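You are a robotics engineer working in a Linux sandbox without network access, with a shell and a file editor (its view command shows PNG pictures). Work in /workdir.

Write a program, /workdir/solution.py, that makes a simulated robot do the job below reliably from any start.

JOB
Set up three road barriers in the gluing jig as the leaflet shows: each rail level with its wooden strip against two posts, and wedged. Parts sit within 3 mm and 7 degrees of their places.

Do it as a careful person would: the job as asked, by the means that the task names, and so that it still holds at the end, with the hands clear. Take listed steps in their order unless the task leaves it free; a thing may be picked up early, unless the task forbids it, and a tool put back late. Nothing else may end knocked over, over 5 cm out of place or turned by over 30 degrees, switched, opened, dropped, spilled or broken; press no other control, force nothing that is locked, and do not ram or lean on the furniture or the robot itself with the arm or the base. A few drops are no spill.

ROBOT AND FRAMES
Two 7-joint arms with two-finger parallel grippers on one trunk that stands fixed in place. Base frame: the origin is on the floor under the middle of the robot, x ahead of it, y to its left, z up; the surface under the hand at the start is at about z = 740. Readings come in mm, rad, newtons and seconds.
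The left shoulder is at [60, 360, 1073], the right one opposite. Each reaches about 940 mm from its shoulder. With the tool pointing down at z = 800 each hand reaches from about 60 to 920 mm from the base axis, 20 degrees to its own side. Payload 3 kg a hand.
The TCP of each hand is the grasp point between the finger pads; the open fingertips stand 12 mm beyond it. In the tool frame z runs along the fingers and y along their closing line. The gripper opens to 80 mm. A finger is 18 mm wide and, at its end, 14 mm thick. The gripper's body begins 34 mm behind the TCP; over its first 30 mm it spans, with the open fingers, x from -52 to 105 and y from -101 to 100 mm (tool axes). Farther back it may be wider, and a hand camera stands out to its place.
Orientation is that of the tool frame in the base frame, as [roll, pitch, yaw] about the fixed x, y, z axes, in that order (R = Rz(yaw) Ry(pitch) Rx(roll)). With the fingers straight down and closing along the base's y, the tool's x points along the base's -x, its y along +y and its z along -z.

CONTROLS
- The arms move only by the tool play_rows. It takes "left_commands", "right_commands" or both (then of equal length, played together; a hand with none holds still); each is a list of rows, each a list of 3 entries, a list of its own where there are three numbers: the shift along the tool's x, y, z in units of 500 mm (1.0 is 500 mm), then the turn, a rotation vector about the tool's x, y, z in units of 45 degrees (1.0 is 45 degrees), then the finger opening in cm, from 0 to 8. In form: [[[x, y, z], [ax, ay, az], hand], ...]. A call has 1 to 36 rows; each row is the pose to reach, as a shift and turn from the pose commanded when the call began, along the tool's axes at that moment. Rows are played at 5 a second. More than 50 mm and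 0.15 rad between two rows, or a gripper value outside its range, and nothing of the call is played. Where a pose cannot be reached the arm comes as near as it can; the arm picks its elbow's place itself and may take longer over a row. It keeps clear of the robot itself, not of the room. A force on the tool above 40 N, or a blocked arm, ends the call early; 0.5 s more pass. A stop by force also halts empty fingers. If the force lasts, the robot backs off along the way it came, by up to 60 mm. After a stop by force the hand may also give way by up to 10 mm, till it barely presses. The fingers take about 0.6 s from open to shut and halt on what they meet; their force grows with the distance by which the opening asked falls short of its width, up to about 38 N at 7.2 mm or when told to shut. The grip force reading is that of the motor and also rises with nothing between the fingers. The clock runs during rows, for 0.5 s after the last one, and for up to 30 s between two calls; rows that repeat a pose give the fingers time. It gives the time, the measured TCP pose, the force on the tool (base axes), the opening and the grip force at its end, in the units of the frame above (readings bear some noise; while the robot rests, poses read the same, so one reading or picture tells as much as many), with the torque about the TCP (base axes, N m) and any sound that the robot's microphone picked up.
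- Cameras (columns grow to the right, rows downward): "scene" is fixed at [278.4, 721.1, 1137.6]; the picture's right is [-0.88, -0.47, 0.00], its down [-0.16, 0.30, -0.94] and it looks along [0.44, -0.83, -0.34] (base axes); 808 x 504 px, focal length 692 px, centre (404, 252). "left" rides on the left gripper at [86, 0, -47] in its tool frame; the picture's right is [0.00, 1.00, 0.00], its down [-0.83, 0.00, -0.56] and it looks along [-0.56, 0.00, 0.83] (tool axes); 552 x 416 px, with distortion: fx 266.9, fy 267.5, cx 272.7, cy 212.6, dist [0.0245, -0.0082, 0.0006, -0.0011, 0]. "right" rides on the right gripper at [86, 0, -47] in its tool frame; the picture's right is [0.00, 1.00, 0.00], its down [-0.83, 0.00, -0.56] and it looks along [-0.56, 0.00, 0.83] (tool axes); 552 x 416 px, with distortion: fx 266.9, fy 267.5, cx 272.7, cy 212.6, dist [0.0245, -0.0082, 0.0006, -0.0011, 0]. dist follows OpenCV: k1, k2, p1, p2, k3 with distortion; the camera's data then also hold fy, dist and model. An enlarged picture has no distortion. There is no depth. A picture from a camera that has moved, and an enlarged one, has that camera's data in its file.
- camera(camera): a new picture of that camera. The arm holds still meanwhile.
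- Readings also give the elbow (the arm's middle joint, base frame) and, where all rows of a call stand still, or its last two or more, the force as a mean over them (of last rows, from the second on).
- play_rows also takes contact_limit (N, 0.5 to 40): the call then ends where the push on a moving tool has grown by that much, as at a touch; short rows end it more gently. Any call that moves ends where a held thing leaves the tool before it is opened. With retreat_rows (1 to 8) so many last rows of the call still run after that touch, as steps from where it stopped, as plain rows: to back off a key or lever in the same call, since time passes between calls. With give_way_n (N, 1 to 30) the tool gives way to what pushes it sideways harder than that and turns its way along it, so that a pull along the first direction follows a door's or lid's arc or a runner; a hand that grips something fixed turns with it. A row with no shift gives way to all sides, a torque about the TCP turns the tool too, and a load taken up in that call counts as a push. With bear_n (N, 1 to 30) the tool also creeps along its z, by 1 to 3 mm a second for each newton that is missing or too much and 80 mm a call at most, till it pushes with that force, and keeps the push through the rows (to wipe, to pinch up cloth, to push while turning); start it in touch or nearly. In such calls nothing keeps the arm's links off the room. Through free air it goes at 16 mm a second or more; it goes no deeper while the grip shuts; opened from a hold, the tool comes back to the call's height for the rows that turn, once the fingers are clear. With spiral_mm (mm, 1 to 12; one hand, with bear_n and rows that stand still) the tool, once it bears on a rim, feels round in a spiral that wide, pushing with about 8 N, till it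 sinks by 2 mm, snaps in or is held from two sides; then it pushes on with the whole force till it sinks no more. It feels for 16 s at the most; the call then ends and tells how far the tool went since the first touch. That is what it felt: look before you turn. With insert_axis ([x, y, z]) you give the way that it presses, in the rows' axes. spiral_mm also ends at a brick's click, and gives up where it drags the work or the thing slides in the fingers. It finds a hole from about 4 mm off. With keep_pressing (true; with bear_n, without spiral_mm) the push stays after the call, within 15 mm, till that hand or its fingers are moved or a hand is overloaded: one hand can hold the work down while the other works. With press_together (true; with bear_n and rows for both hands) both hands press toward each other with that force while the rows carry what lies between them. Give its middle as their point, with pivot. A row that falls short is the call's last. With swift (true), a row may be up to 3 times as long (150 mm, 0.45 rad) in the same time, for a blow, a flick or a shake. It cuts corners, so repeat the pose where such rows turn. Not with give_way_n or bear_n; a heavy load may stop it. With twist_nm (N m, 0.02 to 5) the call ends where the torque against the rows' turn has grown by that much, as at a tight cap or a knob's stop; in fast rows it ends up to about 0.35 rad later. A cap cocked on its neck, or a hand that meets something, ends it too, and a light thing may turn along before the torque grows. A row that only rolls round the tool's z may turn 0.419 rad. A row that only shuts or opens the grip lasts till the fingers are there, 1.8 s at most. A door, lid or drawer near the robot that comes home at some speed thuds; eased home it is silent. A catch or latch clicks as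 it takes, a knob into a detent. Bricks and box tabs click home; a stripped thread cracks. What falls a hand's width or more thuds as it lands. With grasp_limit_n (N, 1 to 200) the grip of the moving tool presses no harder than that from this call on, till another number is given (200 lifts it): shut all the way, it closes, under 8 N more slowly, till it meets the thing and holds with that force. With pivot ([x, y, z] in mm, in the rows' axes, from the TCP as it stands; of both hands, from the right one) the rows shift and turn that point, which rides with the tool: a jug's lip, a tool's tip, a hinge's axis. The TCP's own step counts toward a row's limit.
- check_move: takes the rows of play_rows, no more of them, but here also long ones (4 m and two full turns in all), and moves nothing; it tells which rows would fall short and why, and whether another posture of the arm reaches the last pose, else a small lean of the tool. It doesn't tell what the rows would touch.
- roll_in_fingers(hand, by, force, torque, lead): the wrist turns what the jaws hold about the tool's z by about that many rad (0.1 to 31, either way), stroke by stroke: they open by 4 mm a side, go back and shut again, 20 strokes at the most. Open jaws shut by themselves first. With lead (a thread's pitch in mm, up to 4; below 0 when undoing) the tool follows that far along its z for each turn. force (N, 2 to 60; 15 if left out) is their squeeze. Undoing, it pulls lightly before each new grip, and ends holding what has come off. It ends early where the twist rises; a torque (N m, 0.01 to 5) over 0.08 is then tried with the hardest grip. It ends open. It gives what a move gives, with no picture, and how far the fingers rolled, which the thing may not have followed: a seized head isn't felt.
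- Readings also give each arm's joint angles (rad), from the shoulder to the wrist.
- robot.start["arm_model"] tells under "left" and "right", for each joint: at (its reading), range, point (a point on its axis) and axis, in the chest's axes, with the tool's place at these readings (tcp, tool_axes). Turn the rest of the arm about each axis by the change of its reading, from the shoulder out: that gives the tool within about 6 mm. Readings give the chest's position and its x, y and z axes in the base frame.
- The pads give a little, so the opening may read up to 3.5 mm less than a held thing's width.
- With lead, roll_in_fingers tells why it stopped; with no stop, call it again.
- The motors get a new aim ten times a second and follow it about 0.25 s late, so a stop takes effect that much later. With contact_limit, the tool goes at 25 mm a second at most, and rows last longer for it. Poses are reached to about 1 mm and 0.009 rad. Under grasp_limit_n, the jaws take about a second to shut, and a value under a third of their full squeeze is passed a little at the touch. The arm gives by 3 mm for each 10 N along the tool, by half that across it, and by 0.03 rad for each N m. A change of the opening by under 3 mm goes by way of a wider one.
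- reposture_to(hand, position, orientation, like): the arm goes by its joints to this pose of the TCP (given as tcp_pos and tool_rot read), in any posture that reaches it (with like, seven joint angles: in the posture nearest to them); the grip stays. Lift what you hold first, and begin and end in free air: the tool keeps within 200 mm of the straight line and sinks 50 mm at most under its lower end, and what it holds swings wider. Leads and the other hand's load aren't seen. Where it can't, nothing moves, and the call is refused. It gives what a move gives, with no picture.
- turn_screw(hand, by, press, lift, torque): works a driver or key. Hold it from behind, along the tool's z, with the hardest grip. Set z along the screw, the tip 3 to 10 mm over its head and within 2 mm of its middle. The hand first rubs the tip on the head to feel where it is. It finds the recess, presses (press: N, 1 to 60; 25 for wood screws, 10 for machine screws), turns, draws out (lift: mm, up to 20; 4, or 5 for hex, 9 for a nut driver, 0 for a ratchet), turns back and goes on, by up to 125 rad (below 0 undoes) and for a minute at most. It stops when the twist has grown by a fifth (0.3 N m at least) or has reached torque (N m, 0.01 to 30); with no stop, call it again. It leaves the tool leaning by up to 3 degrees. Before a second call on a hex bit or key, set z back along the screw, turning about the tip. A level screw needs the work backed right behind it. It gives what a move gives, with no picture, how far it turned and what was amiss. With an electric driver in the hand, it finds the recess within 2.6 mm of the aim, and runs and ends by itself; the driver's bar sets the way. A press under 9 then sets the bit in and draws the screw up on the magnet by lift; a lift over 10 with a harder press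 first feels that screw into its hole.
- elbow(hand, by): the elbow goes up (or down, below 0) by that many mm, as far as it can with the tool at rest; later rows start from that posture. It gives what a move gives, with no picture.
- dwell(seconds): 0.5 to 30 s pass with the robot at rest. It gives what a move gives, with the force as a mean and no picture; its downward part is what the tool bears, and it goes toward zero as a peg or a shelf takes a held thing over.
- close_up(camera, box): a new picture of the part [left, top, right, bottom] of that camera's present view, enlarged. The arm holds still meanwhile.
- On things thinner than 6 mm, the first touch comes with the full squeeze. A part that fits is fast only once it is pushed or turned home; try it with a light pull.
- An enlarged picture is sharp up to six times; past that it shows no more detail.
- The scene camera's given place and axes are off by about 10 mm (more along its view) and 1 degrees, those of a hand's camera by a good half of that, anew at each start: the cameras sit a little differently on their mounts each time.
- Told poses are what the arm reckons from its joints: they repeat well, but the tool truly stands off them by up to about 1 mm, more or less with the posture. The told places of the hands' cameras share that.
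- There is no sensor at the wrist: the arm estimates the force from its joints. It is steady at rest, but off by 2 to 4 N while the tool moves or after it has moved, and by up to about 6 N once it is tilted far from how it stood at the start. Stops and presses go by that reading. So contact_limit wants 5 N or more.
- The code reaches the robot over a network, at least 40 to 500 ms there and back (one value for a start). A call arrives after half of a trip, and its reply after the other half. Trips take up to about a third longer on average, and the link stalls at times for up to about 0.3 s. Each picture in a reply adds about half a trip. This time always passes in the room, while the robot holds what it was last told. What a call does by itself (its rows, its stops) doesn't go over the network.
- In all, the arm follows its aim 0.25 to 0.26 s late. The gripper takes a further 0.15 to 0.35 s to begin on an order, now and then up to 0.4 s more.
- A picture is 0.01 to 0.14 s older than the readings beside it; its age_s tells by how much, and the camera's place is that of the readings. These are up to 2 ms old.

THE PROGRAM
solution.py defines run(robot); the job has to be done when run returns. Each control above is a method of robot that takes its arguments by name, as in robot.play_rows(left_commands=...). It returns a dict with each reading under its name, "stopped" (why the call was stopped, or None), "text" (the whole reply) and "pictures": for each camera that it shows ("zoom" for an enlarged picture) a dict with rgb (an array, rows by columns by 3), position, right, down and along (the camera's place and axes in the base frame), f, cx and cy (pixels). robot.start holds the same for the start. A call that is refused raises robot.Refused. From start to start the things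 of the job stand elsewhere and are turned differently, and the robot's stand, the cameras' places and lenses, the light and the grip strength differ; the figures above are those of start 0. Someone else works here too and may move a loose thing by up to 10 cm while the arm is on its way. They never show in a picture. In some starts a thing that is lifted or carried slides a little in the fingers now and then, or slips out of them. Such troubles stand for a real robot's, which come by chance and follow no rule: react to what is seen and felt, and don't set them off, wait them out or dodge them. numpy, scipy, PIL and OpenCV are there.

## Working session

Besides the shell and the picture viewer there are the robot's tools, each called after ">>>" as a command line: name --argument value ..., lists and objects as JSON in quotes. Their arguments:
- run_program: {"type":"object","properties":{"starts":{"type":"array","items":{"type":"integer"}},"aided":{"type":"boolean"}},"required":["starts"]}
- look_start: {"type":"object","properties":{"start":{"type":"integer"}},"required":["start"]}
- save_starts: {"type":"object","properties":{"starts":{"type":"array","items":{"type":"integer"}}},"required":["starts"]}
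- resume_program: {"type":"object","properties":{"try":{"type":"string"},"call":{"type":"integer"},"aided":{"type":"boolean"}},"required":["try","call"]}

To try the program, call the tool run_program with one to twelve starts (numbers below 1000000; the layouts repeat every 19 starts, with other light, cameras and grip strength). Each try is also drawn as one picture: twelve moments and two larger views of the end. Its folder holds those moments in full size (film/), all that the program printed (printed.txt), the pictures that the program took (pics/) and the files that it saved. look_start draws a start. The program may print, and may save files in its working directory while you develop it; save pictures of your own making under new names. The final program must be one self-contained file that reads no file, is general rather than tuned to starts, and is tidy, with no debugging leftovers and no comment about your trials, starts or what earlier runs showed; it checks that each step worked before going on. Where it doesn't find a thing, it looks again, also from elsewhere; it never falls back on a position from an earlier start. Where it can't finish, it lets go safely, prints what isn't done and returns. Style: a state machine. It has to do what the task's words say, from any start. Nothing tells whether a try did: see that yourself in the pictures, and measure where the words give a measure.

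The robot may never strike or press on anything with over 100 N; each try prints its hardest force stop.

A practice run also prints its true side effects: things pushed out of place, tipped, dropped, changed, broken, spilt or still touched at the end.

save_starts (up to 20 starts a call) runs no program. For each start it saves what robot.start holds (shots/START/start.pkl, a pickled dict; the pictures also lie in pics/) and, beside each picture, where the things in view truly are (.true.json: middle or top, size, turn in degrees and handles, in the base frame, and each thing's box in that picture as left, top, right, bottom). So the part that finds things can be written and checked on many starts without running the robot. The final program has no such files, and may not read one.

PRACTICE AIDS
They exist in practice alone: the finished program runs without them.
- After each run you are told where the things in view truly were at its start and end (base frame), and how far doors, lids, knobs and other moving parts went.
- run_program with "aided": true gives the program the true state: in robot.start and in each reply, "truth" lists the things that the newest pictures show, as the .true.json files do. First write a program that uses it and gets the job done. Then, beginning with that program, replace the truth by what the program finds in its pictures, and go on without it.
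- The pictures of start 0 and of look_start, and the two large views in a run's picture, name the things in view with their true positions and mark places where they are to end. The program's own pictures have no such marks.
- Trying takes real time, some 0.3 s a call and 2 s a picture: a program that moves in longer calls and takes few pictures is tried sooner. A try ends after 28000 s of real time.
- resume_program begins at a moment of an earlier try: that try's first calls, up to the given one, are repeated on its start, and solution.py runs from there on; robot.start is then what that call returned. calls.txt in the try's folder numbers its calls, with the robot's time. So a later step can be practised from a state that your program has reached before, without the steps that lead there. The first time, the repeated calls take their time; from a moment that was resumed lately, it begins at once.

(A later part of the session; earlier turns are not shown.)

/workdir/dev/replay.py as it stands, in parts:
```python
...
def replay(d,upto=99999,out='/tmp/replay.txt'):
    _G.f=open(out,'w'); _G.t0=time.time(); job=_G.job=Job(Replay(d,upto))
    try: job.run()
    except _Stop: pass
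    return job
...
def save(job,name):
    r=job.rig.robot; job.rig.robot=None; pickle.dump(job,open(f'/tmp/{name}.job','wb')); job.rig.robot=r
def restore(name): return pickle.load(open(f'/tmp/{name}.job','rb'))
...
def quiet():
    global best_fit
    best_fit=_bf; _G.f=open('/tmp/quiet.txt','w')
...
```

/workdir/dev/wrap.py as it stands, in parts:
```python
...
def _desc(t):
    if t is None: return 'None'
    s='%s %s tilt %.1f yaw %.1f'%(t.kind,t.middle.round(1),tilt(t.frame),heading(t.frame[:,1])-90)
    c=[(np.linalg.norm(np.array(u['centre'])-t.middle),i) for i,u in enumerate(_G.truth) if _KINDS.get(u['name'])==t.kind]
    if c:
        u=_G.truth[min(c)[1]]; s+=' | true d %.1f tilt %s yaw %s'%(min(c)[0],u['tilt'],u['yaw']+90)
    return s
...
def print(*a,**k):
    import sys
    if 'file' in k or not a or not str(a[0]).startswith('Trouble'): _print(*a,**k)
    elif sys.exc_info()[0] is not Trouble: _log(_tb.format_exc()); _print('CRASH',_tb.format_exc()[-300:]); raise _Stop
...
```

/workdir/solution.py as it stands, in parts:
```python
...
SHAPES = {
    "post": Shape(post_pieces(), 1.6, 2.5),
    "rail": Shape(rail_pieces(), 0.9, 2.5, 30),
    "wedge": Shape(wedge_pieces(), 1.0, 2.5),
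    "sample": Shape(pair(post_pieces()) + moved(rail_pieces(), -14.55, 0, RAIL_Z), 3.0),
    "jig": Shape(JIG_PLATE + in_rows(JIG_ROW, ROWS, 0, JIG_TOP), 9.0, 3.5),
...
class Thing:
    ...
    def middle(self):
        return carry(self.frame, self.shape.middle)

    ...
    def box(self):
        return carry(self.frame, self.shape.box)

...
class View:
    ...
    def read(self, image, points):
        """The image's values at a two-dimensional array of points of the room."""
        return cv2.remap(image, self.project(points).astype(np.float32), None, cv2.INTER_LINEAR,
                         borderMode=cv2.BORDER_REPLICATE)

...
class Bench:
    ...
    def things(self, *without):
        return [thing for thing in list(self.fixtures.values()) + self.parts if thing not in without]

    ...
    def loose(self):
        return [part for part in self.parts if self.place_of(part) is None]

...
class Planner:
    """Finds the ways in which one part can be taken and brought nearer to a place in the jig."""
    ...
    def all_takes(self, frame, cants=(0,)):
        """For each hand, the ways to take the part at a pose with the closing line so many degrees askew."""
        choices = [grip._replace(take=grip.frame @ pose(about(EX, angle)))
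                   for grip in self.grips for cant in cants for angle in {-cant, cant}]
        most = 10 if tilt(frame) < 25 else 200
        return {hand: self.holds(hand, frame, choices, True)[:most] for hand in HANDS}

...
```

View /tmp/m.png

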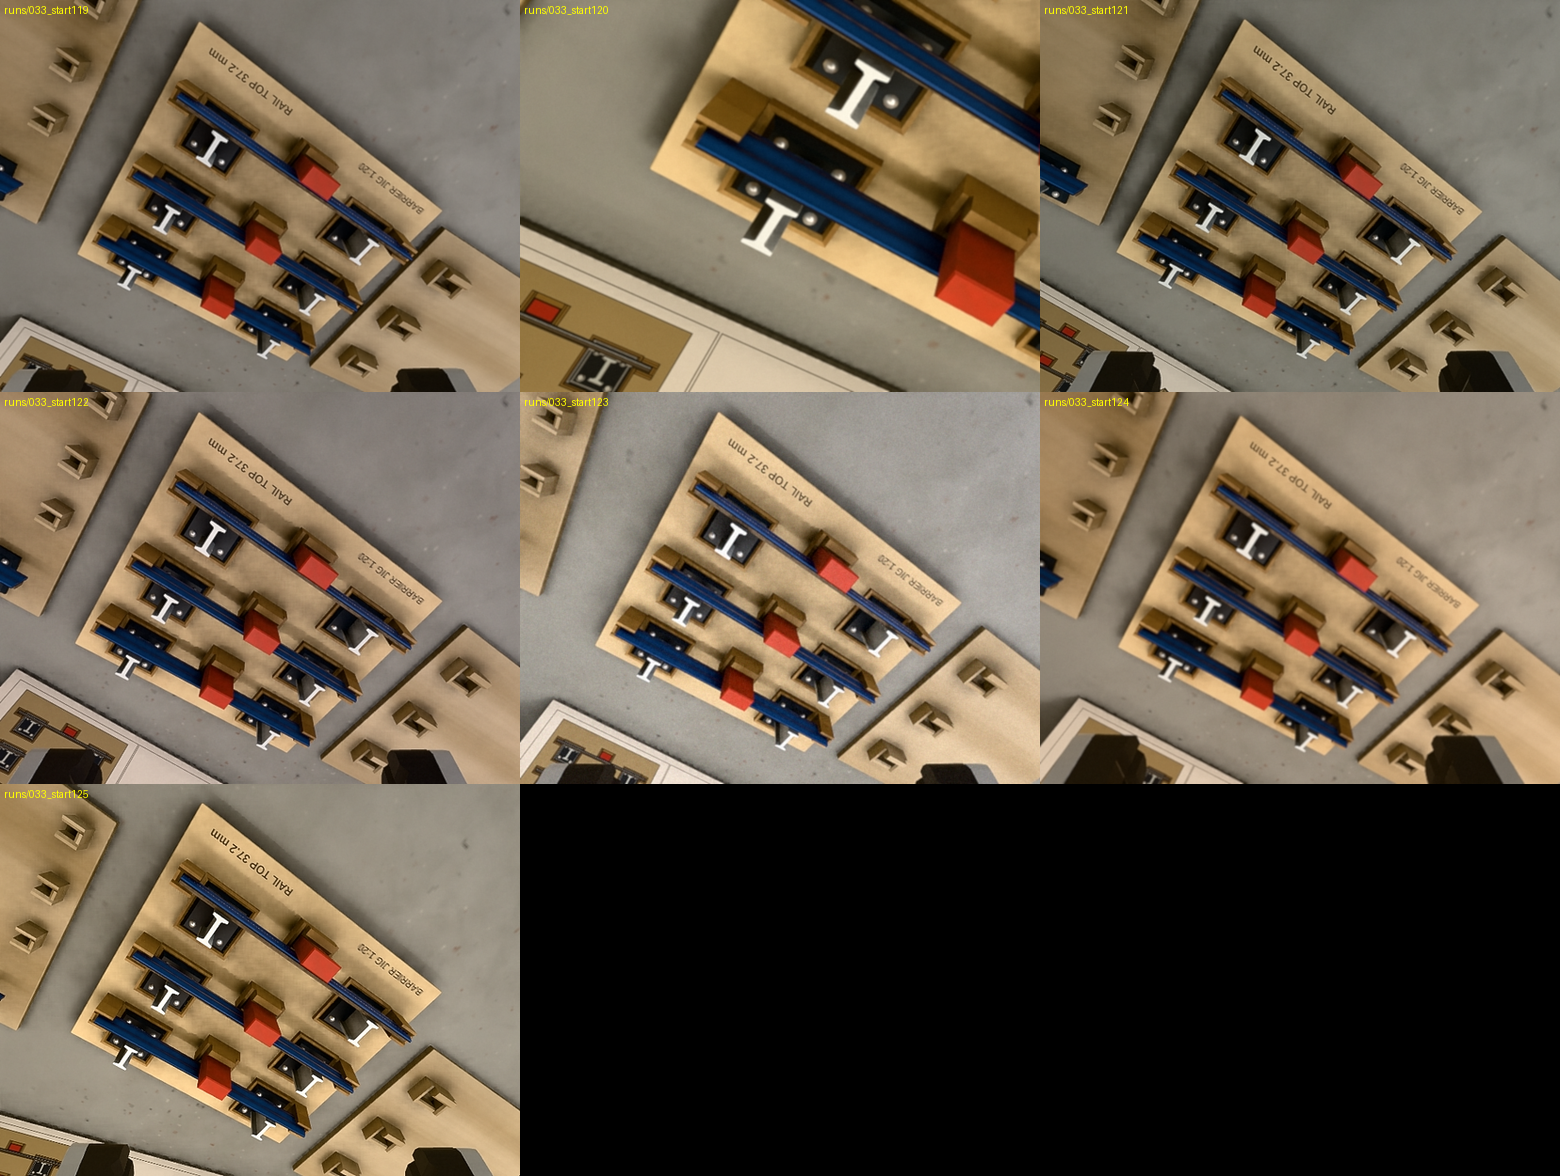

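>>> run_program --starts '[126,127,128,129,130,131]'

```text
start 126: the program ran to its end; ended at 1100 s after 526 calls; force stops 0; side effects: none; picture: runs/034_start126/film.png
truly, at the start (base frame, mm): gluing jig middle [673.0, -114.0, 763.0], turned 75.0 degrees; large barrier post middle [623.0, 306.0, 759.0], turned -99.0 degrees; large barrier post middle [502.0, 80.0, 759.0], turned 7.0 degrees; large barrier rail middle [545.0, -382.0, 748.0], turned -58.0 degrees; red wedge middle [592.0, 55.0, 774.0], turned -22.0 degrees; large barrier post middle [695.0, 328.0, 759.0], turned 173.0 degrees; large barrier post middle [720.0, 149.0, 767.0], turned -13.0 degrees; large barrier rail middle [650.0, -405.0, 764.0], turned -90.0 degrees; red wedge middle [688.0, 80.0, 774.0], turned -90.0 degrees; large barrier post middle [765.0, 287.0, 763.0], turned 34.0 degrees; large barrier post middle [803.0, 142.0, 765.0], turned -102.0 degrees; large barrier rail middle [724.0, -498.0, 751.0], turned -98.0 degrees; red wedge middle [808.0, 73.0, 766.0], turned 77.0 degrees; rail board middle [690.0, -405.0, 754.0], turned -90.0 degrees; finished sample barrier middle [768.0, -405.0, 767.0], turned -90.0 degrees; post board middle [690.0, 155.0, 755.0], turned -90.0 degrees
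truly, at the end (base frame, mm): gluing jig middle [673.0, -114.0, 763.0], turned 75.0 degrees; large barrier post middle [618.0, -26.0, 776.0], turned 75.0 degrees; large barrier post middle [742.0, -60.0, 776.0], turned 75.0 degrees; large barrier rail middle [614.0, -98.0, 784.0], turned 75.0 degrees; red wedge middle [625.0, -101.0, 783.0], turned 75.0 degrees; large barrier post middle [680.0, -43.0, 776.0], turned 75.0 degrees; large barrier post middle [705.0, -195.0, 776.0], turned -105.0 degrees; large barrier rail middle [738.0, -131.0, 784.0], turned 75.0 degrees; red wedge middle [748.0, -134.0, 783.0], turned 75.0 degrees; large barrier post middle [643.0, -178.0, 776.0], turned -105.0 degrees; large barrier post middle [581.0, -161.0, 776.0], turned -105.0 degrees; large barrier rail middle [676.0, -114.0, 784.0], turned -105.0 degrees; red wedge middle [687.0, -118.0, 783.0], turned 75.0 degrees; rail board middle [690.0, -405.0, 754.0], turned -90.0 degrees; green rag middle [677.0, 426.0, 761.0], its own corners [[681.0, 487.0, 742.0], [595.0, 451.0, 742.0], [751.0, 447.0, 764.0], [779.0, 439.0, 741.0]], 24% lying open; finished sample barrier middle [768.0, -405.0, 767.0], turned -90.0 degrees
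All three barriers are set up and wedged.

start 127: the program ran to its end; ended at 1077 s after 559 calls; force stops 0; side effects: none; picture: runs/034_start127/film.png
truly, at the start (base frame, mm): gluing jig middle [640.0, 30.0, 763.0], turned -90.0 degrees; large barrier post middle [528.0, 385.0, 765.0], turned -100.0 degrees; large barrier post middle [517.0, 287.0, 763.0], turned 117.0 degrees; large barrier rail middle [521.0, -241.0, 743.0], turned -87.0 degrees; red wedge middle [501.0, 224.0, 745.0], turned -117.0 degrees; large barrier post middle [665.0, 401.0, 767.0], turned -45.0 degrees; large barrier post middle [640.0, 303.0, 767.0], turned -88.0 degrees; large barrier rail middle [603.0, -259.0, 764.0], turned -90.0 degrees; red wedge middle [617.0, 181.0, 766.0], turned 1.0 degrees; large barrier post middle [897.0, 328.0, 759.0], turned 23.0 degrees; large barrier post middle [710.0, 303.0, 767.0], turned -94.0 degrees; large barrier rail middle [648.0, -260.0, 764.0], turned -90.0 degrees; red wedge middle [693.0, 178.0, 766.0], turned -157.0 degrees; finished sample barrier middle [721.0, -260.0, 767.0], turned -90.0 degrees; post board middle [640.0, 305.0, 755.0], turned -90.0 degrees; rail board middle [643.0, -260.0, 754.0], turned -90.0 degrees
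truly, at the end (base frame, mm): gluing jig middle [640.0, 30.0, 763.0], turned -90.0 degrees; large barrier post middle [588.0, -40.0, 776.0], turned 90.0 degrees; large barrier post middle [717.0, 100.0, 776.0], turned 90.0 degrees; large barrier rail middle [573.0, 30.0, 784.0], turned -90.0 degrees; red wedge middle [562.0, 30.0, 783.0], turned -90.0 degrees; large barrier post middle [717.0, -40.0, 776.0], turned -90.0 degrees; large barrier post middle [653.0, -40.0, 776.0], turned -90.0 degrees; large barrier rail middle [701.0, 30.0, 784.0], turned -90.0 degrees; red wedge middle [690.0, 30.0, 783.0], turned -90.0 degrees; large barrier post middle [588.0, 100.0, 776.0], turned -90.0 degrees; large barrier post middle [652.0, 100.0, 776.0], turned -90.0 degrees; large barrier rail middle [637.0, 30.0, 784.0], turned -90.0 degrees; red wedge middle [626.0, 30.0, 783.0], turned -90.0 degrees; rail board middle [643.0, -260.0, 754.0], turned -90.0 degrees; green rag middle [627.0, 576.0, 761.0], its own corners [[632.0, 636.0, 742.0], [545.0, 601.0, 742.0], [702.0, 597.0, 764.0], [729.0, 588.0, 741.0]], 24% lying open; finished sample barrier middle [721.0, -260.0, 767.0], turned -90.0 degrees
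Trouble in pick_up: the left arm was stopped: stopped in row 4 (left hand): the held thing left the tool; the commanded pose is now the measured one
Trouble in fetch: no clear way for the arm
All three barriers are set up and wedged.

start 128: the program ran to its end; ended at 904 s after 464 calls; force stops 0; side effects: none; picture: runs/034_start128/film.png
truly, at the start (base frame, mm): gluing jig middle [640.0, -120.0, 763.0], turned -90.0 degrees; large barrier post middle [519.0, 220.0, 763.0], turned 82.0 degrees; large barrier post middle [440.0, 121.0, 759.0], turned -155.0 degrees; large barrier rail middle [487.0, -422.0, 749.0], turned 138.0 degrees; red wedge middle [558.0, 51.0, 774.0], turned -130.0 degrees; large barrier post middle [612.0, 198.0, 767.0], turned 170.0 degrees; large barrier post middle [630.0, 131.0, 767.0], turned 3.0 degrees; large barrier rail middle [597.0, -432.0, 764.0], turned -93.0 degrees; red wedge middle [638.0, 80.0, 774.0], turned -90.0 degrees; large barrier post middle [630.0, 333.0, 759.0], turned -142.0 degrees; large barrier post middle [707.0, 164.0, 767.0], turned -6.0 degrees; large barrier rail middle [642.0, -435.0, 764.0], turned -93.0 degrees; red wedge middle [733.0, 61.0, 774.0], turned -26.0 degrees; post board middle [640.0, 155.0, 755.0], turned -90.0 degrees; rail board middle [637.0, -435.0, 754.0], turned -93.0 degrees; finished sample barrier middle [715.0, -439.0, 767.0], turned -93.0 degrees
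truly, at the end (base frame, mm): gluing jig middle [640.0, -120.0, 763.0], turned -90.0 degrees; large barrier post middle [652.0, -189.0, 776.0], turned 90.0 degrees; large barrier post middle [716.0, -190.0, 776.0], turned -90.0 degrees; large barrier rail middle [573.0, -120.0, 784.0], turned -90.0 degrees; red wedge middle [627.0, -119.0, 783.0], turned -90.0 degrees; large barrier post middle [716.0, -50.0, 776.0], turned 90.0 degrees; large barrier post middle [588.0, -50.0, 776.0], turned -90.0 degrees; large barrier rail middle [637.0, -120.0, 784.0], turned -90.0 degrees; red wedge middle [691.0, -120.0, 783.0], turned -90.0 degrees; large barrier post middle [588.0, -190.0, 776.0], turned 90.0 degrees; large barrier post middle [652.0, -50.0, 776.0], turned -90.0 degrees; large barrier rail middle [701.0, -120.0, 784.0], turned -90.0 degrees; red wedge middle [562.0, -119.0, 783.0], turned -90.0 degrees; rail board middle [637.0, -435.0, 754.0], turned -93.0 degrees; green rag middle [627.0, 426.0, 761.0], its own corners [[631.0, 487.0, 742.0], [545.0, 451.0, 742.0], [701.0, 447.0, 764.0], [729.0, 439.0, 741.0]], 24% lying open; finished sample barrier middle [715.0, -439.0, 767.0], turned -93.0 degrees
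All three barriers are set up and wedged.

start 129: the program ran to its end; ended at 1167 s after 578 calls; force stops 0; side effects: none; picture: runs/034_start129/film.png
truly, at the start (base frame, mm): gluing jig middle [690.0, -20.0, 763.0], turned -90.0 degrees; large barrier post middle [633.0, 357.0, 767.0], turned -119.0 degrees; large barrier post middle [575.0, 228.0, 765.0], turned -35.0 degrees; large barrier rail middle [562.0, -307.0, 745.0], turned -81.0 degrees; red wedge middle [602.0, 151.0, 774.0], turned -168.0 degrees; large barrier post middle [805.0, 400.0, 759.0], turned -97.0 degrees; large barrier post middle [676.0, 266.0, 767.0], turned -6.0 degrees; large barrier rail middle [650.0, -305.0, 764.0], turned -90.0 degrees; red wedge middle [731.0, 131.0, 766.0], turned -9.0 degrees; large barrier post middle [760.0, 327.0, 767.0], turned -87.0 degrees; large barrier post middle [838.0, 239.0, 759.0], turned 51.0 degrees; large barrier rail middle [695.0, -305.0, 764.0], turned -90.0 degrees; red wedge middle [789.0, 119.0, 756.0], turned 180.0 degrees; post board middle [690.0, 255.0, 755.0], turned -90.0 degrees; rail board middle [690.0, -305.0, 754.0], turned -90.0 degrees; finished sample barrier middle [768.0, -305.0, 767.0], turned -90.0 degrees
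truly, at the end (base frame, mm): gluing jig middle [690.0, -20.0, 763.0], turned -90.0 degrees; large barrier post middle [702.0, -90.0, 776.0], turned 90.0 degrees; large barrier post middle [766.0, -89.0, 776.0], turned -90.0 degrees; large barrier rail middle [623.0, -20.0, 784.0], turned 90.0 degrees; red wedge middle [741.0, -20.0, 783.0], turned -90.0 degrees; large barrier post middle [638.0, -89.0, 776.0], turned -90.0 degrees; large barrier post middle [766.0, 50.0, 776.0], turned -90.0 degrees; large barrier rail middle [751.0, -19.0, 784.0], turned -90.0 degrees; red wedge middle [676.0, -20.0, 783.0], turned -90.0 degrees; large barrier post middle [702.0, 50.0, 776.0], turned -90.0 degrees; large barrier post middle [638.0, 50.0, 776.0], turned 90.0 degrees; large barrier rail middle [687.0, -19.0, 784.0], turned -90.0 degrees; red wedge middle [612.0, -20.0, 783.0], turned -90.0 degrees; rail board middle [689.0, -305.0, 754.0], turned -90.0 degrees; green rag middle [677.0, 526.0, 761.0], its own corners [[681.0, 587.0, 742.0], [595.0, 551.0, 742.0], [751.0, 547.0, 764.0], [779.0, 539.0, 741.0]], 24% lying open
Trouble in pick_up: the wedge did not come free
All three barriers are set up and wedged.

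start 130: the program ran to its end; ended at 950 s after 487 calls; force stops 0; side effects: none; picture: runs/034_start130/film.png
truly, at the start (base frame, mm): gluing jig middle [690.0, -20.0, 763.0], turned -90.0 degrees; large barrier post middle [520.0, 213.0, 759.0], turned -5.0 degrees; large barrier post middle [596.0, 243.0, 767.0], turned 48.0 degrees; large barrier rail middle [527.0, -323.0, 748.0], turned -28.0 degrees; red wedge middle [593.0, 147.0, 774.0], turned 73.0 degrees; large barrier post middle [651.0, 383.0, 763.0], turned 59.0 degrees; large barrier post middle [678.0, 257.0, 767.0], turned 105.0 degrees; large barrier rail middle [654.0, -291.0, 764.0], turned -92.0 degrees; red wedge middle [732.0, 147.0, 774.0], turned 144.0 degrees; large barrier post middle [752.0, 411.0, 759.0], turned -114.0 degrees; large barrier post middle [819.0, 262.0, 763.0], turned -135.0 degrees; large barrier rail middle [699.0, -292.0, 764.0], turned -92.0 degrees; red wedge middle [813.0, 195.0, 766.0], turned -12.0 degrees; post board middle [690.0, 255.0, 755.0], turned -90.0 degrees; green rag middle [677.0, 526.0, 761.0], its own corners [[682.0, 586.0, 742.0], [595.0, 551.0, 742.0], [752.0, 547.0, 764.0], [779.0, 538.0, 741.0]], 24% lying open; rail board middle [694.0, -292.0, 754.0], turned -92.0 degrees
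truly, at the end (base frame, mm): gluing jig middle [690.0, -20.0, 763.0], turned -90.0 degrees; large barrier post middle [766.0, -90.0, 776.0], turned 90.0 degrees; large barrier post middle [766.0, 50.0, 776.0], turned -90.0 degrees; large barrier rail middle [623.0, -20.0, 784.0], turned -90.0 degrees; red wedge middle [612.0, -20.0, 783.0], turned -90.0 degrees; large barrier post middle [638.0, -90.0, 776.0], turned -90.0 degrees; large barrier post middle [702.0, 50.0, 776.0], turned 90.0 degrees; large barrier rail middle [751.0, -20.0, 784.0], turned -90.0 degrees; red wedge middle [676.0, -20.0, 783.0], turned -90.0 degrees; large barrier post middle [702.0, -90.0, 776.0], turned 90.0 degrees; large barrier post middle [638.0, 50.0, 776.0], turned 90.0 degrees; large barrier rail middle [687.0, -20.0, 784.0], turned -90.0 degrees; red wedge middle [741.0, -20.0, 783.0], turned -90.0 degrees; rail board middle [693.0, -292.0, 754.0], turned -93.0 degrees; green rag middle [677.0, 526.0, 761.0], its own corners [[682.0, 586.0, 742.0], [595.0, 551.0, 742.0], [752.0, 547.0, 764.0], [779.0, 538.0, 741.0]], 24% lying open
All three barriers are set up and wedged.

start 131: the program ran to its end; ended at 1456 s after 699 calls; force stops 0; side effects: none; picture: runs/034_start131/film.png
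truly, at the start (base frame, mm): gluing jig middle [790.0, -170.0, 763.0], turned -90.0 degrees; large barrier post middle [601.0, 101.0, 759.0], turned -175.0 degrees; large barrier post middle [670.0, 63.0, 763.0], turned 98.0 degrees; large barrier rail middle [667.0, -407.0, 750.0], turned 19.0 degrees; red wedge middle [598.0, 4.0, 766.0], turned 154.0 degrees; large barrier post middle [719.0, 159.0, 767.0], turned 36.0 degrees; large barrier post middle [790.0, 103.0, 767.0], turned -88.0 degrees; large barrier rail middle [727.0, -320.0, 743.0], turned -180.0 degrees; red wedge middle [788.0, 30.0, 774.0], turned -90.0 degrees; large barrier post middle [771.0, 277.0, 759.0], turned 143.0 degrees; large barrier post middle [860.0, 103.0, 767.0], turned -94.0 degrees; large barrier rail middle [795.0, -455.0, 764.0], turned -90.0 degrees; red wedge middle [853.0, 30.0, 774.0], turned -90.0 degrees; post board middle [790.0, 105.0, 755.0], turned -90.0 degrees; green rag middle [777.0, 376.0, 761.0], its own corners [[781.0, 437.0, 742.0], [695.0, 401.0, 742.0], [851.0, 397.0, 764.0], [879.0, 389.0, 741.0]], 24% lying open
truly, at the end (base frame, mm): gluing jig middle [754.0, -172.0, 763.0], turned -90.0 degrees; large barrier post middle [830.0, -243.0, 776.0], turned -90.0 degrees; large barrier post middle [766.0, -242.0, 776.0], turned 90.0 degrees; large barrier rail middle [751.0, -172.0, 784.0], turned -90.0 degrees; red wedge middle [676.0, -172.0, 783.0], turned -90.0 degrees; large barrier post middle [830.0, -102.0, 776.0], turned 90.0 degrees; large barrier post middle [766.0, -102.0, 776.0], turned -91.0 degrees; large barrier rail middle [687.0, -172.0, 784.0], turned -90.0 degrees; red wedge middle [804.0, -172.0, 783.0], turned -90.0 degrees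; large barrier post middle [702.0, -242.0, 776.0], turned -90.0 degrees; large barrier post middle [702.0, -102.0, 776.0], turned -91.0 degrees; large barrier rail middle [815.0, -173.0, 784.0], turned -90.0 degrees; red wedge middle [740.0, -172.0, 783.0], turned -90.0 degrees
Trouble in set_in: the right arm was stopped: stopped in row 13 (right hand): the held thing left the tool; the commanded pose is now the measured one
Trouble in hand_over: the right arm was stopped: stopped in row 16 (right hand): the held thing left the tool; the commanded pose is now the measured one
All three barriers are set up and wedged.
```

```bash
cd /workdir; rm -f /tmp/m.png; python3 - <<'E'
import glob
from PIL import Image,ImageDraw
def pics(r): return sorted(glob.glob(r+'/pics/*.png'),key=lambda s:int(s.split('/')[-1].split('_')[0]))
L=[pics(r)[-1] for r in sorted(glob.glob('runs/034_*'))]+[pics('runs/034_start126')[-2]]+pics('runs/033_start120')[-4:-1][-2:]
W,H=520,392
m=Image.new('RGB',(W*3,H*3))
for k,p in enumerate(L):
    im=Image.open(p).convert('RGB').resize((W,H),Image.LANCZOS); ImageDraw.Draw(im).text((4,4),p,fill='yellow'); m.paste(im,(k%3*W,k//3*H))
m.save('/tmp/m.png')
E
```

```text
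(no output)
```

View /tmp/m.png

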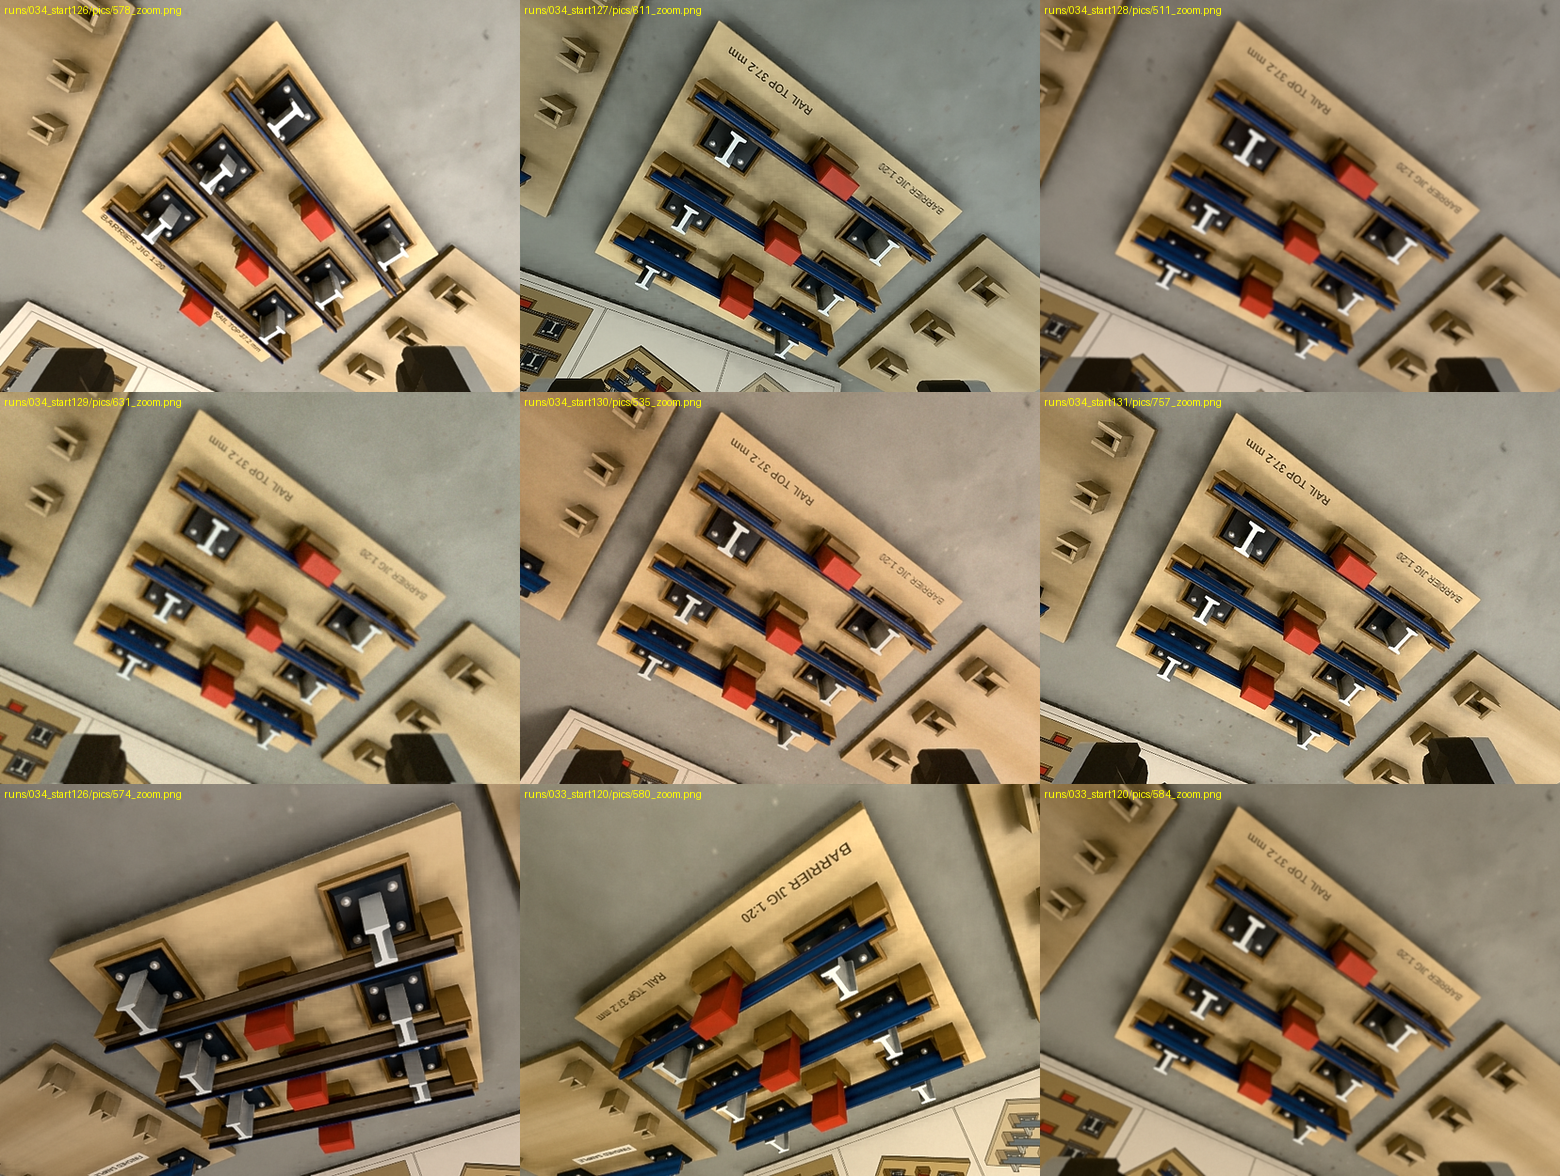

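```bash
cd /workdir && export OMP_NUM_THREADS=1 && cat > /tmp/c215.py <<'E'
exec(open('/workdir/dev/replay.py').read()); quiet()
job=restore('j215'); b=job.bench
for t in b.things(): t.shape=SHAPES[t.kind]
for p in b.loose(): print(_desc(p))
print({k:v.middle.round() for k,v in b.fixtures.items()}, b.fixtures['leaflet'].box.min(0), b.cloth_give)
P=[p for p in b.loose() if p.kind=='post' and p.middle[0]>800]
if P:
    p=P[0]
    for name,without in (('all',[]),('no seated',[q for q in b.parts if q is not p]),('no jig',[q for q in b.parts if q is not p]+[b.jig]),('no leaflet',[b.fixtures['leaflet']]),('nothing',b.things(p))):
        T=Planner(job.rig,b,p,without).all_takes(p.frame,(0,7,14))
        print(name,{h:len(v) for h,v in T.items()})
E
python3 /tmp/c215.py; sed -n 1,20p solution.py; grep -n -i -E "#.*(start|trial|run |debug|test)|open\(|pickle|truth" solution.py; cmp solution.py runs/034_start131/solution.py && echo same
```

```text
rail [ 691.4 -363.3  764.7] tilt 0.0 yaw -10.4
rail [ 646.  -355.   766.5] tilt 1.1 yaw -10.2
rail [ 502.1 -342.8  743.5] tilt 90.0 yaw -52.5
wedge [470.3 -68.8 766.2] tilt 0.0 yaw -239.8
wedge [500.5  20.  766.2] tilt 0.0 yaw -210.2
post [826.7   0.3 752.5] tilt 112.0 yaw 28.9
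wedge [469.7 110.7 766.2] tilt 0.0 yaw 59.7
post [379.8 -38.2 758.8] tilt 0.0 yaw -180.3
{'jig': array([690., -70., 766.]), 'post board': array([691., 206., 755.]), 'rail board': array([ 686., -362.,  754.]), 'leaflet': array([939., -61., 875.]), 'sample': array([ 763., -376.,  767.])} [ 855.25 -273.59  745.68] 26.0
all {'left': 0, 'right': 0}
no seated {'left': 0, 'right': 0}
no jig {'left': 1, 'right': 0}
no leaflet {'left': 0, 'right': 0}
nothing {'left': 5, 'right': 0}
"""Sets up three road barriers in the gluing jig: six posts, three rails, three wedges.

Every part is found by fitting its solid model to the hand cameras' pictures, carried by a
grasp that is checked against a model of the bench, measured again in the fingers, set in
by touch and looked at once more before the state machine goes on.
Lengths are in mm; a pose is a 4 x 4 matrix.
"""
import itertools
from collections import namedtuple
from contextlib import suppress

import cv2
import numpy as np
from scipy.optimize import least_squares
from scipy.spatial import ConvexHull, cKDTree
from scipy.spatial.transform import Rotation

# ---------------------------------------------------------------- poses

EX, EY, EZ = np.eye(3)
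same
```

```bash
cd /workdir && pkill -f 'dev/mem[.]sh'; cmp solution.py dev/solution_v12_clean.py && cmp solution.py runs/032_start113/solution.py && echo "final = tested"; cat runs/03[234]_*/printed.txt | sed -E 's/the (left|right) arm was stopped: stopped in row [0-9]+ \([a-z ]+\): //' | cut -c1-90 | sort | uniq -c; grep -l -E "left the tool|no longer in the fingers" runs/03[234]_*/printed.txt | wc -l; grep -l -E "did not come free|did not close" runs/03[234]_*/printed.txt | wc -l
```

```text
final = tested
     19 All three barriers are set up and wedged.
      1 Trouble in fetch: no clear way for the arm
      1 Trouble in hand_over: the held thing left the tool; the commanded pose is now the measured
      2 Trouble in pick_up: the fingers did not close on the post
      1 Trouble in pick_up: the fingers did not close on the rail
      2 Trouble in pick_up: the held thing left the tool; the commanded pose is now the measured o
      1 Trouble in pick_up: the post did not come free
      1 Trouble in pick_up: the rail did not come free
      1 Trouble in pick_up: the wedge did not come free
      1 Trouble in put_away: the held thing left the tool; the commanded pose is now the measured 
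      3 Trouble in set_in: the held thing left the tool; the commanded pose is now the measured on
      2 Trouble in set_in: the post is no longer in the fingers
      1 Trouble in set_in: the rail is not seen in the fingers
7
4
```

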